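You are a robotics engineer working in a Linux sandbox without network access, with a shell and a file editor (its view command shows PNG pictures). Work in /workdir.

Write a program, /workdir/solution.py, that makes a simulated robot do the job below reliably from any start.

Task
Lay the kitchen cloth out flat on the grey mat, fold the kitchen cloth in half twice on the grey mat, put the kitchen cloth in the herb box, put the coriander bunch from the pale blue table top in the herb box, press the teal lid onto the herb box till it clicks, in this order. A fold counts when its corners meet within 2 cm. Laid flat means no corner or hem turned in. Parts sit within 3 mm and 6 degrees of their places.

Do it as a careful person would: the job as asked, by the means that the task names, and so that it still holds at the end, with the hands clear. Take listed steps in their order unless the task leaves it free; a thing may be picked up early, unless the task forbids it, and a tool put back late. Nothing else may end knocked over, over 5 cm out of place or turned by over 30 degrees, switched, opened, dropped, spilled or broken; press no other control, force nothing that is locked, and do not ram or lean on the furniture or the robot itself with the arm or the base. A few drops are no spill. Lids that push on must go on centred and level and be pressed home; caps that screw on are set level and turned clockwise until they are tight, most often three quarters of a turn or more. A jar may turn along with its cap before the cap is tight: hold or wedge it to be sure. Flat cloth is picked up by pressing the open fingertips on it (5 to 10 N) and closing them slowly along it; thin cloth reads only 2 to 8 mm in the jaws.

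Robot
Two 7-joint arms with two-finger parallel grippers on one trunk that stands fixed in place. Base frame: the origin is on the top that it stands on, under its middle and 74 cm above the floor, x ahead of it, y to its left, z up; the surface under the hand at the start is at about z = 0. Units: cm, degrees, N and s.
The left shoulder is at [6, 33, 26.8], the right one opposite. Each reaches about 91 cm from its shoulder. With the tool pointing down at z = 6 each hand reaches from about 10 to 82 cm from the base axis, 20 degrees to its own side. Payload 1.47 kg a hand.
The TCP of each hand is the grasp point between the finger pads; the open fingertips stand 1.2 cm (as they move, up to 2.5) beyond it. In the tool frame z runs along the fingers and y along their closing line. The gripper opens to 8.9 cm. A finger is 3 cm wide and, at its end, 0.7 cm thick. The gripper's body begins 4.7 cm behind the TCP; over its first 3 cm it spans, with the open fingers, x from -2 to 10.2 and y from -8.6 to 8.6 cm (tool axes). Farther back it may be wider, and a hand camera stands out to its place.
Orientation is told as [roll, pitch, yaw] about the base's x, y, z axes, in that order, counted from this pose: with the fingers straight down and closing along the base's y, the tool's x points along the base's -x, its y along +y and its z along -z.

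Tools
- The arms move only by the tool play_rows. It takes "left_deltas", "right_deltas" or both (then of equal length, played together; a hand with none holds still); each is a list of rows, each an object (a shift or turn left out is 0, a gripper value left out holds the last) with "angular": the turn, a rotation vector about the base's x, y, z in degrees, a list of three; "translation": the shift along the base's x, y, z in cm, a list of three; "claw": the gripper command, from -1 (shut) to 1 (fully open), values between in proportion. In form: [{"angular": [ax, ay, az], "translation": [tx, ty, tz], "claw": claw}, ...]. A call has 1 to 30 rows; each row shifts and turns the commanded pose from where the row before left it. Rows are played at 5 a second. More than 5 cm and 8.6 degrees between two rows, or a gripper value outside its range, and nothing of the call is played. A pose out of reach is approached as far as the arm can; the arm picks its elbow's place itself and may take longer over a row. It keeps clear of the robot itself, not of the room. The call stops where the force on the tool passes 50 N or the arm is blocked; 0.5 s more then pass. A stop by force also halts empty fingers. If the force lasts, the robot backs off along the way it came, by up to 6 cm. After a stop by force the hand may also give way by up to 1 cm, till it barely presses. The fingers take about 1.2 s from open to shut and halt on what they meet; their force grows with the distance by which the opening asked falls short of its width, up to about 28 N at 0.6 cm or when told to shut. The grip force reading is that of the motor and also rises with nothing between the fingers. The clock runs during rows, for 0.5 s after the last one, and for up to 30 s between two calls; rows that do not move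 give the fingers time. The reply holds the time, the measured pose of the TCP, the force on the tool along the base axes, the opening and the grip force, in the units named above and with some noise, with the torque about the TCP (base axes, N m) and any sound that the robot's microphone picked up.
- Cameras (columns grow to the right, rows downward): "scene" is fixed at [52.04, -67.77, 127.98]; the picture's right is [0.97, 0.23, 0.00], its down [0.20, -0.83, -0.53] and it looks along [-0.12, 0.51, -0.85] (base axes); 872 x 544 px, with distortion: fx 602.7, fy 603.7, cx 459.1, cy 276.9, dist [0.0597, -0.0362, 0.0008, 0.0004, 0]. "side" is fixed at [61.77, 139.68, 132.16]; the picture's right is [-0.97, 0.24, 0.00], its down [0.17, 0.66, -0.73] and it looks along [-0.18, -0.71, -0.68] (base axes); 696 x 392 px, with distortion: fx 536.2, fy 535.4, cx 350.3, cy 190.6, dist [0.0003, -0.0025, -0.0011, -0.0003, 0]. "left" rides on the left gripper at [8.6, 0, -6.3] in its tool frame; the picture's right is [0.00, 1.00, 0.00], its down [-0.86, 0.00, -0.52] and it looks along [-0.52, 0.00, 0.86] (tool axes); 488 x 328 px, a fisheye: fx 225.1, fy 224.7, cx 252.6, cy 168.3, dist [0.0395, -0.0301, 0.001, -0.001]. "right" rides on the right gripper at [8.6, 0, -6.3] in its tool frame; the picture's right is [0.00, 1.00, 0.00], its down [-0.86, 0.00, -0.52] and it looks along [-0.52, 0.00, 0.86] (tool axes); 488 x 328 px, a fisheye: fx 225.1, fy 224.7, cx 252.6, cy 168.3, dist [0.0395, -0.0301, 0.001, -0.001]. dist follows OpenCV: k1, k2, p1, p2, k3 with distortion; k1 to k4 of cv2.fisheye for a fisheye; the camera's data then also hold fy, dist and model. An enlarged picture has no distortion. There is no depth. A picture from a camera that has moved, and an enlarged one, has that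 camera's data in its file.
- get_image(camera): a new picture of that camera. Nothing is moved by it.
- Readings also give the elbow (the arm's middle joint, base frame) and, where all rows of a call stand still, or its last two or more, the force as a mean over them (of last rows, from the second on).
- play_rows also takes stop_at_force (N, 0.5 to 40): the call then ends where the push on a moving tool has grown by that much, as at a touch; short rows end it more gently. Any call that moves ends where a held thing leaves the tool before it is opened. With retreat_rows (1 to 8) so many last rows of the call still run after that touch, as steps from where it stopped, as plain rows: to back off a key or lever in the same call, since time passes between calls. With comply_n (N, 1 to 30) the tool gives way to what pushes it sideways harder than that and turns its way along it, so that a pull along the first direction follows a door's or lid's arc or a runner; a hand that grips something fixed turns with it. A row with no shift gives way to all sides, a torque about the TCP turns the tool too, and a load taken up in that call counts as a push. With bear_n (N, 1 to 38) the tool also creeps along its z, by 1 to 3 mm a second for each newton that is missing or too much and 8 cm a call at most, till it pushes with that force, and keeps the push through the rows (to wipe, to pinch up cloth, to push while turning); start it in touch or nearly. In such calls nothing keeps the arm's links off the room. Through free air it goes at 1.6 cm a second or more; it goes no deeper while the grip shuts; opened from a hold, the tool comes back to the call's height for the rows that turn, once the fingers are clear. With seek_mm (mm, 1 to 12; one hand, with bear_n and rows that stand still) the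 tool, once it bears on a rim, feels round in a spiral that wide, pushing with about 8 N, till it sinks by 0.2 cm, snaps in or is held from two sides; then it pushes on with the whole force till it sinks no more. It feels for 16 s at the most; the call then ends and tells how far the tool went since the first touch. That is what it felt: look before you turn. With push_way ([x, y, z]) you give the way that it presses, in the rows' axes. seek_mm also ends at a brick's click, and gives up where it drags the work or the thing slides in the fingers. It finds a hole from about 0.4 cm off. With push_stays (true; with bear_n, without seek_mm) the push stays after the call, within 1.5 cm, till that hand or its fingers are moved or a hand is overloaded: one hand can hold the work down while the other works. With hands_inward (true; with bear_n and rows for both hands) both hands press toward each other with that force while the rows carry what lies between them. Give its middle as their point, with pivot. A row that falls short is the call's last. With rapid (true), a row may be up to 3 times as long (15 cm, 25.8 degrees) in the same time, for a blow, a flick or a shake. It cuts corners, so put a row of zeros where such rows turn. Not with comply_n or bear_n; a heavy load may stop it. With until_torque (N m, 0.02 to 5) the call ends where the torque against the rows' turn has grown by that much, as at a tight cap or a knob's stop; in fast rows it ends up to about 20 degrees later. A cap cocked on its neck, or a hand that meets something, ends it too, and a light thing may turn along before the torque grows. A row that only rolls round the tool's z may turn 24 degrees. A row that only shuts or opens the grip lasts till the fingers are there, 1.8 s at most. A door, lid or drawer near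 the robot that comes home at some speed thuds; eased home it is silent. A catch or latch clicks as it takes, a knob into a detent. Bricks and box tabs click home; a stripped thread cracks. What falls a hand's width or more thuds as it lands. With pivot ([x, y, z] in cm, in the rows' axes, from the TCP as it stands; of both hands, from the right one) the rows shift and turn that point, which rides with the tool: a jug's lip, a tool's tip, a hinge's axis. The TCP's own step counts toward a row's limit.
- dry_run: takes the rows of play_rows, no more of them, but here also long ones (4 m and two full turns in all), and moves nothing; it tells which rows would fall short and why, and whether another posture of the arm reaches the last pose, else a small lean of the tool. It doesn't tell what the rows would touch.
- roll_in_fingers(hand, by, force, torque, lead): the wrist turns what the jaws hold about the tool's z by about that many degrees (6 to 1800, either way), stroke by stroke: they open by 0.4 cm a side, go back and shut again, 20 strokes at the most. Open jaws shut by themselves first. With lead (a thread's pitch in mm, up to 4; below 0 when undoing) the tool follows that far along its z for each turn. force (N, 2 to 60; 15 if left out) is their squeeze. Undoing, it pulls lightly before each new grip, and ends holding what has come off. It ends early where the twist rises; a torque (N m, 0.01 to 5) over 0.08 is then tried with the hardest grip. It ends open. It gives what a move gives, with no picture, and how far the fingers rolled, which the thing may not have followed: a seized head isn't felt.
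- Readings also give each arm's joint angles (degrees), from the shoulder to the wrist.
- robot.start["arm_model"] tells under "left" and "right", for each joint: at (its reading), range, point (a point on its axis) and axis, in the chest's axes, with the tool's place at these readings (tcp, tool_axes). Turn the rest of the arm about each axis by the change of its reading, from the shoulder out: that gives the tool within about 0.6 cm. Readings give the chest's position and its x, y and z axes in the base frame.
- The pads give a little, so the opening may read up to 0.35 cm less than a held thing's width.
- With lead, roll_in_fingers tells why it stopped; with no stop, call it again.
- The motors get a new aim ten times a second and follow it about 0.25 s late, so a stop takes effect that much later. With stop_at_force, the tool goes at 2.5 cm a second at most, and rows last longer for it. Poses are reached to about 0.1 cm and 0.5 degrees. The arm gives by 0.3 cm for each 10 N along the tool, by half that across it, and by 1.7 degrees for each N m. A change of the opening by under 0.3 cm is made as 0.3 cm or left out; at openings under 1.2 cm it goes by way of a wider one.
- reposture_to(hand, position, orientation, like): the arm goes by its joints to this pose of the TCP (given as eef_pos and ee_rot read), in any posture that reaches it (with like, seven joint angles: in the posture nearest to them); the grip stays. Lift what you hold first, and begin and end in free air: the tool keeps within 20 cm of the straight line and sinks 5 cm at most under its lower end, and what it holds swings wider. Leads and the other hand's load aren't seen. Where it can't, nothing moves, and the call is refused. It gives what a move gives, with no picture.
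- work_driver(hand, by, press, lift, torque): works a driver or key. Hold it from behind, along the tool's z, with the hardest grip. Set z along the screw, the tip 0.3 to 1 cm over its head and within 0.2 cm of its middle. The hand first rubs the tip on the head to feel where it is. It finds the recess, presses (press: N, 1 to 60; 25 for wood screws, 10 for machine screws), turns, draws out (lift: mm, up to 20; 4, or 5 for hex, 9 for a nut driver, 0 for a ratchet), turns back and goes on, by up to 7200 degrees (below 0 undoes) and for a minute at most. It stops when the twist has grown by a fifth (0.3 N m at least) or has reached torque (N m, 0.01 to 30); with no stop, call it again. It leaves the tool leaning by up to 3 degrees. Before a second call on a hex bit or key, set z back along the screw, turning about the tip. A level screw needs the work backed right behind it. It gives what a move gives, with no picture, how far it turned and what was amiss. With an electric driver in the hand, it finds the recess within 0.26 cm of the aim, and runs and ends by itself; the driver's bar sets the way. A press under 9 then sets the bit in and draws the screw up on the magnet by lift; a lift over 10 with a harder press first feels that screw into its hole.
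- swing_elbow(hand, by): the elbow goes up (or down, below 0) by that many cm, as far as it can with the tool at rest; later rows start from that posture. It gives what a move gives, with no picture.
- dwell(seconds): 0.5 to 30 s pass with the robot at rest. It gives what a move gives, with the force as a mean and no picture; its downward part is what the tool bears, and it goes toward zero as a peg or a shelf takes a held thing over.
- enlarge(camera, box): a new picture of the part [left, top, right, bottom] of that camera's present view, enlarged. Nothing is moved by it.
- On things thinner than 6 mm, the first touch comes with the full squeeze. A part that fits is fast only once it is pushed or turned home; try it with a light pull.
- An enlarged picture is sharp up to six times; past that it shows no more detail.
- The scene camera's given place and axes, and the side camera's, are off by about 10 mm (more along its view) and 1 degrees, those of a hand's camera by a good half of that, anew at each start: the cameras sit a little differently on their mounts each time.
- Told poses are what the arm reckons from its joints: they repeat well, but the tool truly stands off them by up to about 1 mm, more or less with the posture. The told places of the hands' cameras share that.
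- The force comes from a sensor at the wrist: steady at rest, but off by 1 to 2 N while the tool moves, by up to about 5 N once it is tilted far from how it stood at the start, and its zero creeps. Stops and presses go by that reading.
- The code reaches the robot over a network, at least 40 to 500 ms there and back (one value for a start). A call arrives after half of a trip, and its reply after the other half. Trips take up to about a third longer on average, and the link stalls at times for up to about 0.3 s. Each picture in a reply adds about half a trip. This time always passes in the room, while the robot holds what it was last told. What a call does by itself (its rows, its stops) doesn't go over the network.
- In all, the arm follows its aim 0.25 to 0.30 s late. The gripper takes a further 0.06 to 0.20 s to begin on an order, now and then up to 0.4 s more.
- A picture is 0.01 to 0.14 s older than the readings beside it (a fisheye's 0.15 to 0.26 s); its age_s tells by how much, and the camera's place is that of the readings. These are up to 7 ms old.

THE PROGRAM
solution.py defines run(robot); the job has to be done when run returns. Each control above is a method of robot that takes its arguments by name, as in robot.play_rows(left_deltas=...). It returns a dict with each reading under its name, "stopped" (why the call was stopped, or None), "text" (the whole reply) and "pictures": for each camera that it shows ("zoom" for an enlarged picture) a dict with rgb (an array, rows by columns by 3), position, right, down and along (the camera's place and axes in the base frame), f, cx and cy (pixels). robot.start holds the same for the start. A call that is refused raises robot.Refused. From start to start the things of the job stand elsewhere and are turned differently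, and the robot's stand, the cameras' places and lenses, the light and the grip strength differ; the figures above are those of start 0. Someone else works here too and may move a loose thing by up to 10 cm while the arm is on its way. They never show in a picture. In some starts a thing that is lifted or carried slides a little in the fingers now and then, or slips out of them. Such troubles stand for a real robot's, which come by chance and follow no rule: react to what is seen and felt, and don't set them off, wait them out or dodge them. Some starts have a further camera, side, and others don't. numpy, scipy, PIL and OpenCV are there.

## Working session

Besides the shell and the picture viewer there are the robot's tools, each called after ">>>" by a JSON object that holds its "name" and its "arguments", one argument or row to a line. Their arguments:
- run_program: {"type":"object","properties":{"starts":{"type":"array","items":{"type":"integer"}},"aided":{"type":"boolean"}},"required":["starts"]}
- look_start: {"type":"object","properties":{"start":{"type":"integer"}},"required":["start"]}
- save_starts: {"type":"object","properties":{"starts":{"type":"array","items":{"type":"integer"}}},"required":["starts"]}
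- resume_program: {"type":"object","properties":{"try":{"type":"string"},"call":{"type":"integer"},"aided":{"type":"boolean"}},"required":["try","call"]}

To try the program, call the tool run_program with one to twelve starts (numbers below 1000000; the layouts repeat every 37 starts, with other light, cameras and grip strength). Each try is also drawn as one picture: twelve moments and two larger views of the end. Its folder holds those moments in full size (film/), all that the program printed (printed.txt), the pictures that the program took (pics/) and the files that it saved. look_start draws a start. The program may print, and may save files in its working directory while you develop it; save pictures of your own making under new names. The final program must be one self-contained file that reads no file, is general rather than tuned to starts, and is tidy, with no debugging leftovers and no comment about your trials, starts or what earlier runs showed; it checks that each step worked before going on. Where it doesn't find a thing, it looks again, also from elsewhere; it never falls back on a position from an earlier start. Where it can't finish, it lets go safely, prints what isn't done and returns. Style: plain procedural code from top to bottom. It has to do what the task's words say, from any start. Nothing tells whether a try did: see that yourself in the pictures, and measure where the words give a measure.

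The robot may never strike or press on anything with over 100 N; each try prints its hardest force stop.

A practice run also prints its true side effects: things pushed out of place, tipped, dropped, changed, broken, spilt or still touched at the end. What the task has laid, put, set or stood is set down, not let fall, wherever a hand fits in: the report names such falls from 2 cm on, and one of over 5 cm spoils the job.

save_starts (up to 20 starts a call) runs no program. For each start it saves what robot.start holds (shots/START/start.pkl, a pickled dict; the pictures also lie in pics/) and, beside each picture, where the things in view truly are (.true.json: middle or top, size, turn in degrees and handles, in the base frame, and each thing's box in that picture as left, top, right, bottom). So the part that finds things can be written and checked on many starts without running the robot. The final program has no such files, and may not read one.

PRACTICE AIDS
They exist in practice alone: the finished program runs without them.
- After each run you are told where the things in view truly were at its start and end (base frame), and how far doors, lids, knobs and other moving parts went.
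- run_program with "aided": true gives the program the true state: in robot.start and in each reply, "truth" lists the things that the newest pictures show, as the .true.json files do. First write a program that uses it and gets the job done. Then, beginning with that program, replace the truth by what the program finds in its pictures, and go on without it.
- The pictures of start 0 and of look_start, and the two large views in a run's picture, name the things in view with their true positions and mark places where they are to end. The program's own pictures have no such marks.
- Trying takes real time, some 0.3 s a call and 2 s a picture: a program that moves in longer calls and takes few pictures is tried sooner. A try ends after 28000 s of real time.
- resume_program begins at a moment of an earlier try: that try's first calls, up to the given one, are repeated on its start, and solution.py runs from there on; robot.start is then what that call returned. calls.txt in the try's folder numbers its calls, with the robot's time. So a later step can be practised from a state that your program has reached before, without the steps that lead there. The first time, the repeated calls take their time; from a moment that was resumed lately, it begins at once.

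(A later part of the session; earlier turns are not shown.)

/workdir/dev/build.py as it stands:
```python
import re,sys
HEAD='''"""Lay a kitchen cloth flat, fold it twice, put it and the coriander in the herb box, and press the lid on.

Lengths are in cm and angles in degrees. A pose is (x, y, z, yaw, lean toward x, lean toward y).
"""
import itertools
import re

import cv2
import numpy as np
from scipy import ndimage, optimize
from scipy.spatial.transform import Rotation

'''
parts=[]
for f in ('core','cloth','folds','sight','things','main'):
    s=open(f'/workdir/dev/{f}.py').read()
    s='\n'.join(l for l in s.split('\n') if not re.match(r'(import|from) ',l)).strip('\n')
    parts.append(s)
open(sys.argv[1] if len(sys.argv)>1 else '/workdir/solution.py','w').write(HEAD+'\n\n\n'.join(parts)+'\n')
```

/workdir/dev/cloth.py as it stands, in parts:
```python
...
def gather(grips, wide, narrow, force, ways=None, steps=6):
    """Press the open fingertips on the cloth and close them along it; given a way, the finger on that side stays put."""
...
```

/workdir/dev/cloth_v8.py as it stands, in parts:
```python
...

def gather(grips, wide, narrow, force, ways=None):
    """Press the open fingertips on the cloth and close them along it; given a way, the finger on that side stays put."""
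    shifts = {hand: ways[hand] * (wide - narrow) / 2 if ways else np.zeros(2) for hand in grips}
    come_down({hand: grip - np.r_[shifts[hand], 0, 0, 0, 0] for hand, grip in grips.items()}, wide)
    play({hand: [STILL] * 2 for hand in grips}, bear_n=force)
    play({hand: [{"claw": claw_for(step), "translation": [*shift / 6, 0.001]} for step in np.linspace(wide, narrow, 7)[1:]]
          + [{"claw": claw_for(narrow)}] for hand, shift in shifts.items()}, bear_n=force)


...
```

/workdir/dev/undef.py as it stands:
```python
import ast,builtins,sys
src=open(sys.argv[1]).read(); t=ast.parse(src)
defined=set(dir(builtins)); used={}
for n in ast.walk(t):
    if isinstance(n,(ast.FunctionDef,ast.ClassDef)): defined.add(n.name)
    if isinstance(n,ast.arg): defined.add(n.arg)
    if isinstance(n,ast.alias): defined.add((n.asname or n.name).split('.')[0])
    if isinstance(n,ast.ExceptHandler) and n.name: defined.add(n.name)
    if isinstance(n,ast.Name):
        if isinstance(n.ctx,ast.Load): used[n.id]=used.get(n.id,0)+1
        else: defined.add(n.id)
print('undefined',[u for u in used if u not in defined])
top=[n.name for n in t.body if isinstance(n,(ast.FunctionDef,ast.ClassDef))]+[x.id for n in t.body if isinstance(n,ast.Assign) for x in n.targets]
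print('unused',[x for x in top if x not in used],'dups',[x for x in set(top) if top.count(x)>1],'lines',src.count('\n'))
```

```bash
cd /workdir/dev; cat things.py; grep -n "steps" cloth.py core.py
```

```text
from sight import *

HOVER = 13.0


def reaches(hand, xy):
    """Whether the hand can work at this place with its fingers straight down."""
    return 28 < np.linalg.norm(xy - shoulder(hand)[:2]) < 68


def scout(finder, guess, name):
    """Look for a thing from high up: first where it is expected, then all round the mat."""
    around = now["mat"]["centre"] + np.array([[10, -32], [15, 35], [-16, -28], [0, 0], [-10, 35], [18, -15]])
    for place in (guess, *around):
        found = finder(corrected(look(hand_for(place), place)), place, 26)
        if found:
            return found
    raise Trouble(f"the {name} is not to be seen")


def see_box(guess):
    """The box, looked at again from straight above if a side of it does not show."""
    for _ in range(3):
        box = now["box"] = scout(find_box, guess, "box")
        if box["whole"]:
            break
        guess = box["centre"] + [1, 0]
    return box


def close_in(hand, finder, found, hover_for):
    """Hover over a thing with the hand open, and follow it until a picture from there confirms its place."""
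    for _ in range(4):
        hover = hover_for(found)
        hover[:3] += 3 * axes_of(hover)[:, 0]
        travel({hand: hover}, height=17, width=FULL_WIDTH)
        before, found = found, finder(corrected(shoot(hand)), found["centre"], 11)
        if not found:
            break
        if np.linalg.norm(found["centre"] - before["centre"]) < 1.2:
            return found
    raise Trouble("a thing is no longer where it was seen")


def easiest(hand, thing, z, lean=(0, 0), near=None):
    """The easier of the two poses over a thing with the jaws across it; with near, a small turn from that yaw counts too."""
    poses = [aim(hand, thing["centre"], z, thing["angle"] + flip, lean) for flip in (0, 180)]
    return min(poses, key=lambda pose: strain(hand, pose) + (0 if near is None else abs(pose[3] - near) / 400))


def confirm_box(hand, box):
    """The box as it shows from where this hand will work over it, if it shows whole from there."""
    def finder(*view):
        found = find_box(*view)
        return found if found and found["whole"] else box

    return close_in(hand, finder, box, lambda found: easiest(hand, found, BOX_Z + HOVER))


def need_grip(hand, least, most):
    if not least < width_of(hand) < most:
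        raise Trouble("a thing is not in the fingers")


def lower(hand, z, force=3.0):
    """Go straight down to this height at most, and stop at a touch."""
    move({hand: [raised(pose_of(hand), z)]}, stop_at_force=force)


def let_go_safely():
    """Set down whatever a hand still holds, right where it is, and take the hands up."""
    for hand in HANDS:
        if holds(hand):
            lower(hand, 2.8)
            set_jaws([hand], min(width_of(hand) + 3, FULL_WIDTH))
        pose = pose_of(hand)
        if pose[2] < 17:
            move({hand: [aim(hand, pose, 19, pose[3], pose[4:])]}, speed=12)


def way_into(hand, box, turn):
    """Poses that draw the hanging cloth over the end of the box nearer to the open table, and down on to its floor."""
    way = towards(box["angle"])
    way *= np.sign(way @ (now["mat"]["centre"] - [16, 0] - box["centre"]))
    return [tip_pose(hand, box["centre"] + run * way, z, heading(way) + turn)
            for run, z in ((13, 23), (13, 16.6), (11, 12.8), (5, 9.5), (2, 6), (-1.7, 1.6))], way


def rim_shows(hand, box):
    """Whether this hand's camera shows some of the rim where it is expected."""
    points, sides = edge_points(corrected(shoot(hand)), box_field, box["centre"], box["angle"], BOX_SIZE, BOX_Z, 1.5, 0.25)
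    return np.sum(np.abs(side_misfit(points, sides, box["centre"], box["angle"], BOX_SIZE)) < 0.6)


def stow_cloth(piece, box):
    """Gather all layers of the folded cloth from its last fold, and set it down in the box with its corners trailing."""
    inward = towards(90 + wrap(piece["angle"] - 90, 180))
    place = piece["centre"] + (FULL_WIDTH - 2.3 - piece["size"][0] / 2) * inward

    def grip_for(hand, turn):
        return grip_pose(hand, place, heading(inward) + turn, FULL_WIDTH, 360)

    def cost(choice):
        grip, path = grip_for(*choice), way_into(choice[0], box, choice[1])[0]
        return sum(strain(choice[0], pose) for pose in (grip, path[1], path[-1])) + abs(grip[3] - path[0][3]) / 400

    hand, turn = min(itertools.product(HANDS, (90, -90)), key=cost)
    travel({other(hand): park_pose(other(hand), box["centre"])})
    gather({hand: grip_for(hand, turn)}, FULL_WIDTH, 3.2, 7, {hand: inward})
    take_ridge(hand)
    move({hand: [raised(pose_of(hand), 23)]}, speed=14)
    for _ in range(3):
        need_hold([hand])
        path, way = way_into(hand, box, turn)
        move({hand: path[:2]}, speed=14)
        rest(1)
        move({hand: path[2:3]}, speed=8)
        if rim_shows(hand, box) > 20:
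            break
        move({hand: [raised(path[0], 30)]}, speed=10)
        box = now["box"] = find_box(corrected(shoot(hand)), box["centre"], 14) or box
    need_hold([hand])
    move({hand: path[2:]}, stop_at_force=8)
    if np.linalg.norm(pose_of(hand)[:3] - path[-1][:3]) > 2:
        raise Trouble("the way into the box is blocked")
    move({hand: [path[-1] - [*(3 * way), 1.0, 0, 0, 0]]}, widths={hand: 6.0}, speed=2.5)
    let_go([hand], None)


def lies_in_box(box):
    """Whether the picture from above the box shows the cloth inside the rim."""
    shape = read_cloth(top_view(corrected(shoot(hand_for(box["centre"]))), box["centre"], 20, BOX_Z, 0.15))
    return shape is not None and in_box(shape["outline"], box, -0.3)


def clear_of_box(pose, box):
    """Whether a low hand, its camera and the coriander in it stay off the box."""
    return not any(in_box(pose[:2] + run * axes_of(pose)[:2, 0], box, -3.5) for run in (-7, 0, 10))


def take_bunch(bunch, box):
    """Grip the coriander by its middle with the right hand; the lower finger of a leaning hand stays put meanwhile."""
    def grip_for(bunch):
        grips = [grip_pose("right", bunch["centre"], bunch["angle"] + flip, 5.5, 360) for flip in (0, 180)]
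        return min(grips, key=lambda grip: strain("right", grip) - 3 * clear_of_box(grip, box))

    if in_box(bunch["centre"], box, -3):
        grip = grip_for(bunch) + [0, 0, 3, 0, 0, 0]
        travel({"right": backed(grip, 10)}, height=17, width=FULL_WIDTH)
    else:
        grip = grip_for(close_in("right", find_bunch, bunch, lambda bunch: backed(grip_for(bunch), 10)))
    across = axes_of(grip)[:, 1]
    wide = grip + np.r_[across * np.clip(4 * across[2], -1, 1), 0, 0, 0]
    move({"right": [backed(wide, 6)]}, speed=12, widths={"right": 7.5})
    move({"right": [wide]}, stop_at_force=6)
    move({"right": [pose_of("right") + grip - wide]}, speed=2.5, widths={"right": 5.5})
    set_jaws(["right"], 0)
    need_grip("right", 2.0, 6.0)


def carry_bunch(bunch, box):
    """Lay the coriander along the middle of the box; if it lies too near the arm for a level grip, only draw it out."""
    travel({"left": park_pose("left")})
    take_bunch(bunch, box)
    grip, base = pose_of("right"), shoulder("right")[:2]
    if np.linalg.norm(grip[4:]) > 9 and np.linalg.norm(grip[:2] - base) < 28:
        spots = [np.r_[base + 30 * towards(angle), grip[2] + 0.8, grip[3:]] for angle in range(20, 80, 5)]
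        spot = min(spots, key=lambda spot: np.linalg.norm(spot - grip) - 50 * clear_of_box(spot, box))
        move({"right": [raised(grip, spot[2]), spot]}, speed=8)
        lower("right", grip[2], 4.0)
        place = spot[:2]
    else:
        move({"right": [raised(grip, grip[2] + 2)]}, speed=6)
        need_grip("right", 2.0, 6.0)
        travel({"right": easiest("right", box, 11, near=grip[3])}, height=12.5)
        need_grip("right", 2.0, 6.0)
        lower("right", 2.6, 4.0)
        place = box["centre"]
    let_go(["right"], width_of("right") + 2.0)
    return place


def stow_bunch(box):
    """Put the coriander in the box, and again if a look does not show it inside; gives the box."""
    guess = now["mat"]["centre"] + [-16, -28]
    for _ in range(9):
        bunch = scout(find_bunch, guess, "coriander")
        box = see_box(box["centre"])
        if in_box(bunch["centre"] + np.outer([-7.5, 7.5], towards(bunch["angle"])), box, 0.3):
            return box
        try:
            guess = carry_bunch(bunch, box)
        except Trouble:
            let_go_safely()
            guess = (bunch["centre"] + box["centre"]) / 2
    raise Trouble("the coriander does not come to lie in the box")


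def take_lid(hand, lid):
    """Feel for the lid's plate, take the handle just above it and lift; gives the height at which it would stand on the table."""
    def grip_for(lid):
        return easiest(hand, lid, lid["z"], lid["lean"] * (np.linalg.norm(lid["lean"]) > 7))

    grip = grip_for(close_in(hand, find_lid, lid, lambda lid: backed(grip_for(lid), HOVER)))
    move({hand: [backed(grip, 6)]}, speed=12, widths={hand: 5.0})
    move({hand: [backed(grip, 0.5)]}, stop_at_force=3)
    move({hand: [backed(pose_of(hand), 0.8)]})
    set_jaws([hand], 0)
    need_grip(hand, 1.2, 2.2)
    pose = pose_of(hand)
    move({hand: [raised(pose, pose[2] + 2 + 0.2 * np.linalg.norm(pose[4:]))]}, speed=8)


def lid_spot(box):
    """A place on the mat, clear of the box, that both hands reach."""
    middle = now["mat"]["centre"]
    spots = middle + np.array(list(itertools.product((0, -3, 3), (0, -3, 3, -6, 6))))
    return max(spots, key=lambda spot: sum(reaches(hand, spot) for hand in HANDS) + min(np.linalg.norm(spot - box["centre"]), 31) / 4)


def bring_lid(hand, spot, yaw):
    """Carry the lid to a spot, turning and levelling it only once it is under way."""
    pose = pose_of(hand)
    move({hand: [aim(hand, pose[:2] + 0.5 * (spot - pose[:2]), pose[2], pose[3]), aim(hand, spot, pose[2], yaw)]}, speed=16)
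    need_grip(hand, 1.2, 2.2)


def set_lid_down(hand, spot):
    bring_lid(hand, spot, easiest(hand, {"centre": spot, "angle": pose_of(hand)[3]}, 5, near=pose_of(hand)[3])[3])
    move({hand: [raised(pose_of(hand), 6.5)]}, speed=10)
    lower(hand, 3.0)
    let_go([hand], 5.0)


def press_lid(hand, box):
    """Set the held lid on the box and press it, harder and harder, until it clicks; if it does not, lift it off again."""
    top = easiest(hand, box, BOX_Z + 7, near=pose_of(hand)[3])
    if np.linalg.norm(pose_of(hand)[:2] - box["centre"]) > 45:
        bring_lid(hand, lid_spot(box), top[3])
    move({hand: [raised(pose_of(hand), top[2]), top]}, speed=14)
    need_grip(hand, 1.2, 2.2)
    move({hand: [raised(top, top[2] - 1.5)]}, speed=6)
    lower(hand, BOX_Z + 2)
    for force in (14, 25, 34):
        need_grip(hand, 1.2, 2.2)
        play({hand: [STILL] * 8}, bear_n=force)
        if re.search(r"heard:.*(snap|click)", now["reading"]["text"]):
            let_go([hand], 5.0)
            return True
    move({hand: [top]}, speed=8)
    return False


def close_box(box):
    """Press the lid on the box; a lid that no one hand can bring there, or that does not click, goes by way of the mat."""
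    guess = now["mat"]["centre"] + [15, 35]
    for _ in range(9):
        lid = scout(find_lid, guess, "lid")
        guess = lid["centre"]
        hand = max(HANDS, key=lambda hand: 2 * reaches(hand, lid["centre"]) + reaches(hand, box["centre"])
                   + 0.5 * (hand == hand_for(lid["centre"])))
        closer = hand == "right" or reaches(hand, box["centre"])
        ready = closer and reaches(hand, lid["centre"]) and lid["z"] < 2.5
        try:
            if ready:
                box = see_box(box["centre"])
            travel({other(hand): park_pose(other(hand), box["centre"])})
            if ready:
                box = confirm_box(hand, box)
            take_lid(hand, lid)
            guess = lid_spot(box)
            if ready and press_lid(hand, box):
                return box
            set_lid_down(hand, guess)
        except Trouble:
            let_go_safely()
    raise Trouble("the lid does not click on the box")
cloth.py:173:def gather(grips, wide, narrow, force, ways=None, steps=6):
cloth.py:178:    claws = [claw_for(width) for width in np.linspace(wide, narrow, steps + 1)[1:]]
cloth.py:179:    play({hand: [{"claw": claw, "translation": [*shift / steps, 0.001]} for claw in claws] + [{"claw": claws[-1]}]
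cloth.py:197:    steps = {hand: np.linspace(0, widths[hand], 10) for hand in ways}
cloth.py:201:                 for before, after in zip(steps[hand], steps[hand][1:])] + [STILL] for hand, way in ways.items()}, bear_n=10)
cloth.py:244:def through(steps):
cloth.py:245:    return {hand: [step[hand] for step in steps] for hand in HANDS}
cloth.py:375:    steps, before = [], {hand: pose_of(hand) for hand in HANDS}
cloth.py:382:            steps.append(step)
cloth.py:384:    move(through(steps), speed=15)
cloth.py:400:    """Draw the hands apart in small steps until the cloth between them is taut; gives the gap that just spans it."""
cloth.py:487:    steps = [pair_poses(place, gap, 0, z, yaws) for place, z in slope]
cloth.py:489:        move(through([*steps, pair_poses(end, gap, 0, 4.5, yaws)]), speed=15)
cloth.py:493:    steps.append({hand: aim(hand, places[hand], 5.2, yaws[hand]) for hand in HANDS})
cloth.py:495:    steps.append({hand: grip_pose(hand, places[hand] - slack * outward.get(hand, np.zeros(2)), yaws[hand], 0, 360) for hand in HANDS})
cloth.py:496:    move(through(steps), speed=15)
core.py:126:        part = {hand + "_deltas": steps[first:first + 30] for hand, steps in rows.items()}
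core.py:128:        now["claw"].update({hand: row["claw"] for hand, steps in rows.items() for row in steps if "claw" in row})
```

```bash
cd /workdir/dev; sed -n 1,330p cloth.py
```

```text
import itertools, re
from core import *

CLOTH_SIZE = (32.5, 25.5)
BOX_SIZE = (22.6, 17.6)
DIAGONAL = 41.4
CHECK = 4.0
PINCH = 6.5
TUCK = 0.95
PATIENCE = 1300
INWARD = {"left": -1.0, "right": 1.0}
FACING = {"left": -270.0, "right": -90.0}


def tidied(mask, radius):
    disc = cv2.getStructuringElement(cv2.MORPH_ELLIPSE, (2 * int(radius) + 1,) * 2)
    return cv2.morphologyEx(cv2.morphologyEx(mask.astype(np.uint8), cv2.MORPH_CLOSE, disc), cv2.MORPH_OPEN, disc) > 0


def cloth_mask(view):
    rgb = cv2.GaussianBlur(view["rgb"], (0, 0), 0.08 / view["step"] + 0.3)
    light, warm, red = tones(rgb)
    plain = view["seen"] & (warm < 0.35) & (light > 4)
    warm, red = warm - np.percentile(warm[plain], 75), red - np.percentile(red[plain], 75)
    checks = (red > 0.62) & view["seen"] & (light > 3.4)
    near = ndimage.distance_transform_edt(~checks) * view["step"] < 3.6
    mask = (warm > 0.33) & (red > 0.08) & near & view["seen"]
    labels, count = ndimage.label(tidied(mask, 0.3 / view["step"]))
    if not count:
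        return None
    index = np.arange(1, count + 1)
    mix = np.minimum(ndimage.sum(checks, labels, index), ndimage.sum(red < 0.5, labels, index))
    if mix.max() * view["step"] ** 2 < 8:
        return None
    return ndimage.binary_fill_holes(labels == index[mix.argmax()])


def outline_of(view, mask):
    """The mask's outline as world points 0.1 cm apart, counter-clockwise."""
    contours, _ = cv2.findContours(mask.astype(np.uint8), cv2.RETR_EXTERNAL, cv2.CHAIN_APPROX_NONE)
    pixels = max(contours, key=len)[:, 0]
    points = ndimage.gaussian_filter1d(view["xy"][pixels[:, 1], pixels[:, 0]], 1.5, axis=0, mode="wrap")
    if cv2.contourArea(points.astype(np.float32), oriented=True) < 0:
        points = points[::-1]
    run = np.r_[0, np.cumsum(np.linalg.norm(np.diff(points, axis=0), axis=1))]
    return np.stack([np.interp(np.arange(0, run[-1], 0.1), run, column) for column in points.T], axis=1)


def cross(a, b):
    return a[..., 0] * b[..., 1] - a[..., 1] * b[..., 0]


def find_tips(view, mask, outline):
    """The outline's convex tips; 'clean' tells how much each looks like one bare corner of the cloth."""
    ahead, behind = np.roll(outline, -25, axis=0) - outline, np.roll(outline, 25, axis=0) - outline
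    opening = np.degrees(np.arctan2(cross(ahead, behind), np.sum(ahead * behind, axis=1))) % 360
    peaks = np.flatnonzero((opening < 145) & (opening == ndimage.minimum_filter1d(opening, 35, mode="wrap")))
    red = ndimage.gaussian_filter(tones(view["rgb"])[2], 0.2 / view["step"])
    slope = np.gradient(red, axis=0) + 1j * np.gradient(red, axis=1)
    inside = ndimage.distance_transform_edt(mask) * view["step"] > 0.55
    tips = []
    for peak in peaks:
        sides, rough = [], 0.0
        for way in (1, -1):
            points = outline[(peak + way * np.arange(6, 42)) % len(outline)]
            _, spread, axes = np.linalg.svd(points - points.mean(axis=0), full_matrices=False)
            sides.append(axes[0] * np.sign(axes[0] @ (points[-1] - points[0])))
            rough = max(rough, spread[1] / 6)
        angle = (heading(sides[1]) - heading(sides[0])) % 360
        inward = towards(heading(sides[0]) + angle / 2)
        patch = slope[inside & (np.linalg.norm(view["xy"] - outline[peak], axis=-1) < 6)]
        grain = np.sum(patch ** 4 / (np.abs(patch) ** 2 + 1e-12)) / (np.sum(np.abs(patch) ** 2) + 1e-9)
        aligned = -np.real(grain * np.exp(-4j * np.radians(heading(inward))))
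        clean = np.clip(aligned / 0.6, 0, 1) * np.exp(-((angle - 87) / 28) ** 2 - (rough / 0.25) ** 2)
        tips.append({"at": outline[peak], "inward": inward, "sides": sides, "angle": angle, "clean": clean,
                     "aligned": aligned, "rough": rough})
    return tips


def check_runs_on(view, tip, size=12.0):
    """How well the check pattern at a tip carries on into the cloth, as it does where no other layer covers it."""
    red = ndimage.gaussian_filter(tones(view["rgb"])[2], 0.15 / view["step"])
    ticks = np.arange(0.6, 0.6 + size, 0.25)
    blocks = round(size / CHECK)
    best = -1.0
    for first, second, scale in itertools.product(range(-12, 13, 3), range(-12, 13, 3), (0.95, 1.0, 1.05)):
        axes = np.array([towards(heading(tip["inward"]) + angle) for angle in (first - 45, second + 45)])
        points = tip["at"] + scale * np.stack(np.meshgrid(ticks, ticks, indexing="ij"), axis=-1) @ axes
        patch = ndimage.map_coordinates(red, np.moveaxis(points - view["xy"][0, 0], -1, 0) / view["step"], order=1)
        wave = np.exp(2j * np.pi * ticks / CHECK)
        waves = np.array([(patch * along).reshape(blocks, -1, blocks, len(ticks) // blocks).mean(axis=(1, 3))
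                          for along in (wave[:, None], wave[None])])
        waves = waves / np.maximum(np.abs(waves), 0.06)
        best = max(best, np.real(waves * np.conj(waves[:, :1, :1])).min(axis=0).mean())
    return best


def read_cloth(view):
    mask = cloth_mask(view)
    if mask is None:
        return None
    outline = outline_of(view, mask)
    centre, size, angle = cv2.minAreaRect(outline.astype(np.float32))
    if size[0] < size[1]:
        size, angle = size[::-1], angle + 90
    whole = not np.any(ndimage.binary_dilation(mask, iterations=3) & ~ndimage.binary_erosion(view["seen"]))
    return {"view": view, "mask": mask, "outline": outline, "tips": find_tips(view, mask, outline), "whole": whole,
            "area": mask.sum() * view["step"] ** 2, "centre": np.array(centre), "size": np.array(size), "angle": angle}


def fit_sides(outline, centre, angle, size):
    """The four straight sides that follow most of an outline, and how far the outline stays from each corner."""
    def misfit(values, stiffness):
        corners = values.reshape(4, 2)
        sides = np.roll(corners, -1, axis=0) - corners
        ways = sides / np.linalg.norm(sides, axis=1, keepdims=True)
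        outside = cross(outline[::4, None] - corners, ways).max(axis=1)
        return np.r_[softened(outside, 0.25), stiffness * (sides[0] + sides[2]), 0.1 * stiffness * sides[0] @ ways[1]]

    corners = centre + (np.array([[1, 1], [-1, 1], [-1, -1], [1, -1]]) * size / 2) @ frame_of(angle)
    for stiffness in (3.0, 0.2):
        corners = optimize.least_squares(misfit, corners.ravel(), args=(stiffness,)).x.reshape(4, 2)
    long, short = corners[[0, 3]].mean(axis=0) - corners[1:3].mean(axis=0), corners[:2].mean(axis=0) - corners[2:].mean(axis=0)
    return {"centre": corners.mean(axis=0), "angle": heading(long), "size": np.linalg.norm([long, short], axis=1),
            "corners": corners, "diagonals": np.linalg.norm(corners[:2] - corners[2:], axis=1),
            "gaps": np.linalg.norm(outline[None] - corners[:, None], axis=2).min(axis=1)}


def cloth_places(pictures):
    """Where wide pictures show the cloth."""
    shapes = [read_cloth(top_view(corrected(picture), now["mat"]["centre"] + [0, 12], 42, 1.0, 0.25)) for picture in pictures]
    return [shape["centre"] for shape in shapes if shape and shape["area"] > 60]


def see_cloth(guess, half=26.0, z=0.6):
    """The cloth's shape as seen from above; the search widens if it is not where it was expected."""
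    middle = now["mat"]["centre"]
    elsewhere = [middle + [-8, 32], middle, middle + [8, 30], middle + [0, -28]]
    for _ in range(7):
        picture = corrected(look(hand_for(guess), guess, half, z))
        shape = read_cloth(top_view(picture, guess, half, z, 0.12))
        if shape and shape["whole"]:
            return dict(shape, box=fit_sides(shape["outline"], shape["centre"], shape["angle"], shape["size"]))
        places = cloth_places([shoot(hand_for(guess))]) or [elsewhere[0]]
        guess, half, elsewhere = places[0], 27.0, elsewhere[1:] + elsewhere[:1]
    raise Trouble("the cloth is not to be seen")


def ground_at(xy):
    mat = now["mat"]
    return MAT_Z * np.all(np.abs((xy - mat["centre"]) @ frame_of(mat["angle"]).T) < mat["size"] / 2)


def finger_reach(width):
    """How far the fingertips stand beyond the grasp point."""
    return 2.5 - 1.3 * (width / FULL_WIDTH) ** 1.5


def grip_pose(hand, xy, yaw, width, period=180.0, lean=(0, 0)):
    """The pose in which the fingertips, opened this wide, just meet the cloth at this place."""
    pose = aim(hand, xy, 3.0, yaw, lean, period)
    axes = axes_of(pose)
    height = ground_at(xy) + 0.2 + np.abs(axes[2, :2]) @ [1.5, width / 2 + 0.7]
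    pose[:3] = np.r_[xy, height] - finger_reach(width) * axes[:, 2]
    return pose


def come_down(poses, width):
    travel({hand: raised(pose, pose[2] + 3.5) for hand, pose in poses.items()}, height=10, width=width)
    move({hand: [pose] for hand, pose in poses.items()}, speed=8)


def gather(grips, wide, narrow, force, ways=None, steps=6):
    """Press the open fingertips on the cloth and close them along it; given a way, the finger on that side stays put."""
    shifts = {hand: ways[hand] * (wide - narrow) / 2 if ways else np.zeros(2) for hand in grips}
    come_down({hand: grip - np.r_[shifts[hand], 0, 0, 0, 0] for hand, grip in grips.items()}, wide)
    play({hand: [STILL] * 2 for hand in grips}, bear_n=force)
    claws = [claw_for(width) for width in np.linspace(wide, narrow, steps + 1)[1:]]
    play({hand: [{"claw": claw, "translation": [*shift / steps, 0.001]} for claw in claws] + [{"claw": claws[-1]}]
          for hand, shift in shifts.items()}, bear_n=force)


def pinch(grips, width, ways=None):
    gather(grips, width, 0, 10, ways)
    need_hold(grips)


def take_ridge(hand):
    """Ease the fingertips off the cloth and shut them on the ridge between them, which keeps its layers in step."""
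    move({hand: [backed(pose_of(hand), 0.6 + finger_reach(0) - finger_reach(width_of(hand)))]})
    set_jaws([hand], 0)
    need_hold([hand])


def spread(ways, widths, pull=0.0):
    """With the shut fingertips pressed on the cloth, draw one out the given way; the other follows by the pull only."""
    steps = {hand: np.linspace(0, widths[hand], 10) for hand in ways}
    play({hand: [STILL] * 2 for hand in ways}, bear_n=8)
    play({hand: [{"claw": claw_for(after), "translation": [*(((after - before) / 2 + pull / 9) * way),
                                                            finger_reach(after) - finger_reach(before)]}
                 for before, after in zip(steps[hand], steps[hand][1:])] + [STILL] for hand, way in ways.items()}, bear_n=10)


def holds(hand):
    return now["claw"][hand] == -1 and width_of(hand) > 0.015


def need_hold(hands):
    if not all(holds(hand) for hand in hands):
        raise Trouble("the cloth is not in the fingers")


def let_go(hands, width=4.4):
    if width:
        set_jaws(hands, width)
    move({hand: [backed(pose_of(hand), 8)] for hand in hands})


def put_cloth_down():
    """Bring whatever the hands still hold of the cloth down on to the mat, and let go of it."""
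    holders = [hand for hand in HANDS if holds(hand)]
    for hand in HANDS:
        if hand not in holders:
            let_go([hand], FULL_WIDTH)
            travel({hand: park_pose(hand)})
    middle = now["mat"]["centre"]
    if any(pose_of(hand)[2] > 6 for hand in holders):
        gap = max(hand_gap(), 26) if len(holders) == 2 else 0
        yaws = {hand: pose_of(hand)[3] for hand in HANDS}
        for shift, z in ((-6, 24), (6, 5)):
            step = pair_poses(middle + [shift, 0], gap, 0, z, yaws)
            move({hand: [step[hand]] for hand in holders}, speed=15)
    if holders:
        let_go(holders)


def pair_poses(middle, gap, turn, z, yaws, lean=(0, 0)):
    """Poses of both hands, a gap apart on a line turned so far from the y axis."""
    half = gap / 2 * towards(90 + turn)
    return {"left": aim("left", middle + half, z, yaws["left"] + turn, lean),
            "right": aim("right", middle - half, z, yaws["right"] + turn, lean)}


def through(steps):
    return {hand: [step[hand] for step in steps] for hand in HANDS}


def in_box(points, box, margin):
    local = np.abs((points - box["centre"]) @ frame_of(box["angle"]).T)
    return np.all(local < np.divide(BOX_SIZE, 2) - margin)


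def near_rim(xy):
    """Whether a hand that comes down here would meet the box, as it was last seen."""
    return "box" in now and in_box(xy, now["box"], -5.5) and not in_box(xy, now["box"], 4.5)


def pick_up(shape):
    """Pinch the cloth near a tip of its outline and lift it; gives the hand that holds it."""
    def grip_at(hand, tip):
        return grip_pose(hand, tip["at"] + 3 * tip["inward"], heading(tip["inward"]), 5.0)

    def cost(choice):
        hand, tip = choice
        grip = grip_at(hand, tip)
        return (strain(hand, grip) + 2 * (hand == "right") + 9 * near_rim(grip[:2]) - tip["clean"]
                - np.linalg.norm(tip["at"] - shape["centre"]) / 12)

    hand, tip = min(itertools.product(HANDS, shape["tips"]), key=cost)
    grip, top = grip_at(hand, tip), hang_pose(hand)
    travel({other(hand): park_pose(other(hand), grip)})
    pinch({hand: grip}, 5.0)
    move({hand: [aim(hand, grip, 22, grip[3]), aim(hand, (2 * grip[:2] + top[:2]) / 3, 42, grip[3])]})
    return hand


def hang_place():
    return np.array([35.0, np.clip(now["mat"]["centre"][1], 6, 30)])


def hang_pose(hand, shift=0.0, z=57.0, twist=0.0):
    pose = aim(hand, hang_place() + [7, -6 * INWARD[hand]], 57, FACING[hand] - INWARD[hand] * twist, (0, 40 * INWARD[hand]))
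    return pose + [shift - 7, 0, z - 57, 0, 0, 0]


def side_pose(hand, point, back):
    """The hand held level with its camera on top, pointing at a point from this far back."""
    way = 105 * INWARD[hand]
    return backed(np.r_[point, way - 180, 88 * towards(way)], back)


def hanging_tips(views, index):
    """The downward tips of the hanging cloth in one view; the other views show what lies behind it."""
    logs = [np.log(cv2.GaussianBlur(view["rgb"], (0, 0), 1.0) + 8) for view in views]
    warm = [log[..., 0] - log[..., 2] for log in logs]
    change = np.min([np.abs(logs[index] - log).max(axis=-1) for log in logs if log is not logs[index]], axis=0)
    view = views[index]
    plain = np.median(np.min(warm, axis=0)[view["seen"]])
    mask = (warm[index] - np.min(warm, axis=0) > 0.22) | (change > 0.15) & (warm[index] > plain + 0.6)
    labels, count = ndimage.label(tidied(mask & view["seen"], 0.15 / view["step"]))
    if not count:
        return []
    mask = ndimage.binary_fill_holes(labels == 1 + np.bincount(labels.ravel())[1:].argmax())
    if mask.sum() * view["step"] ** 2 < 10:
        return []
    hidden = view["xy"][~view["seen"]]
    tips = [tip for tip in find_tips(view, mask, outline_of(view, mask))
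            if tip["inward"][1] > 0.2 and np.all(np.linalg.norm(hidden - tip["at"], axis=1) > 0.5)]
    return sorted(tips, key=lambda tip: tip["at"][1])[:4]


def meeting_point(starts, ends):
    """The point nearest to several rays, and its greatest distance from them."""
    across = np.array([np.eye(3) - np.outer(unit(end - start), unit(end - start)) for start, end in zip(starts, ends)])
    point = np.linalg.solve(across.sum(axis=0), np.einsum("nij,nj->i", across, starts))
    return point, np.linalg.norm(np.einsum("nij,nj->ni", across, point - starts), axis=1).max()


def lowest_tip(pictures, shifts, origin, axes):
    """The lowest tip of the cloth, from pictures with the cloth shifted along x, and the way from it into the cloth."""
    views = [plane_view(picture, [0, 30], 26, 0.12, origin, axes) for picture in pictures]
    offsets = np.outer(shifts, [1.0, 0, 0])
    found = []
    for tips in itertools.product(*(hanging_tips(views, index) for index in range(len(views)))):
        point, miss = meeting_point(pictures[0]["position"] - offsets,
                                    origin + np.array([tip["at"] for tip in tips]) @ axes - offsets)
        if miss < 1.0 and np.linalg.norm((point - origin)[:2]) < 15 and point[2] > 5:
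            found.append((point[2] + 6 * miss, point, unit(sum(tip["inward"] for tip in tips)) @ axes))
    return min(found, key=lambda entry: entry[0])[1:] if found else None
```

```bash
cd /workdir/dev; python3 - <<'E'
s=open('cloth.py').read()
s=s.replace("def gather(grips, wide, narrow, force, ways=None, steps=6):","def gather(grips, wide, narrow, force, ways=None):")
s=s.replace("np.linspace(wide, narrow, steps + 1)[1:]]","np.linspace(wide, narrow, 7)[1:]]")
s=s.replace('[*shift / steps, 0.001]','[*shift / 6, 0.001]')
open('cloth.py','w').write(s)
E
sed -n 173,181p cloth.py; python3 build.py && python3 undef.py ../solution.py; cp ../solution.py sol_v1.py
```

```text
def gather(grips, wide, narrow, force, ways=None):
    """Press the open fingertips on the cloth and close them along it; given a way, the finger on that side stays put."""
    shifts = {hand: ways[hand] * (wide - narrow) / 2 if ways else np.zeros(2) for hand in grips}
    come_down({hand: grip - np.r_[shifts[hand], 0, 0, 0, 0] for hand, grip in grips.items()}, wide)
    play({hand: [STILL] * 2 for hand in grips}, bear_n=force)
    claws = [claw_for(width) for width in np.linspace(wide, narrow, 7)[1:]]
    play({hand: [{"claw": claw, "translation": [*shift / 6, 0.001]} for claw in claws] + [{"claw": claws[-1]}]
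          for hand, shift in shifts.items()}, bear_n=force)

undefined []
unused [] dups [] lines 1554
```

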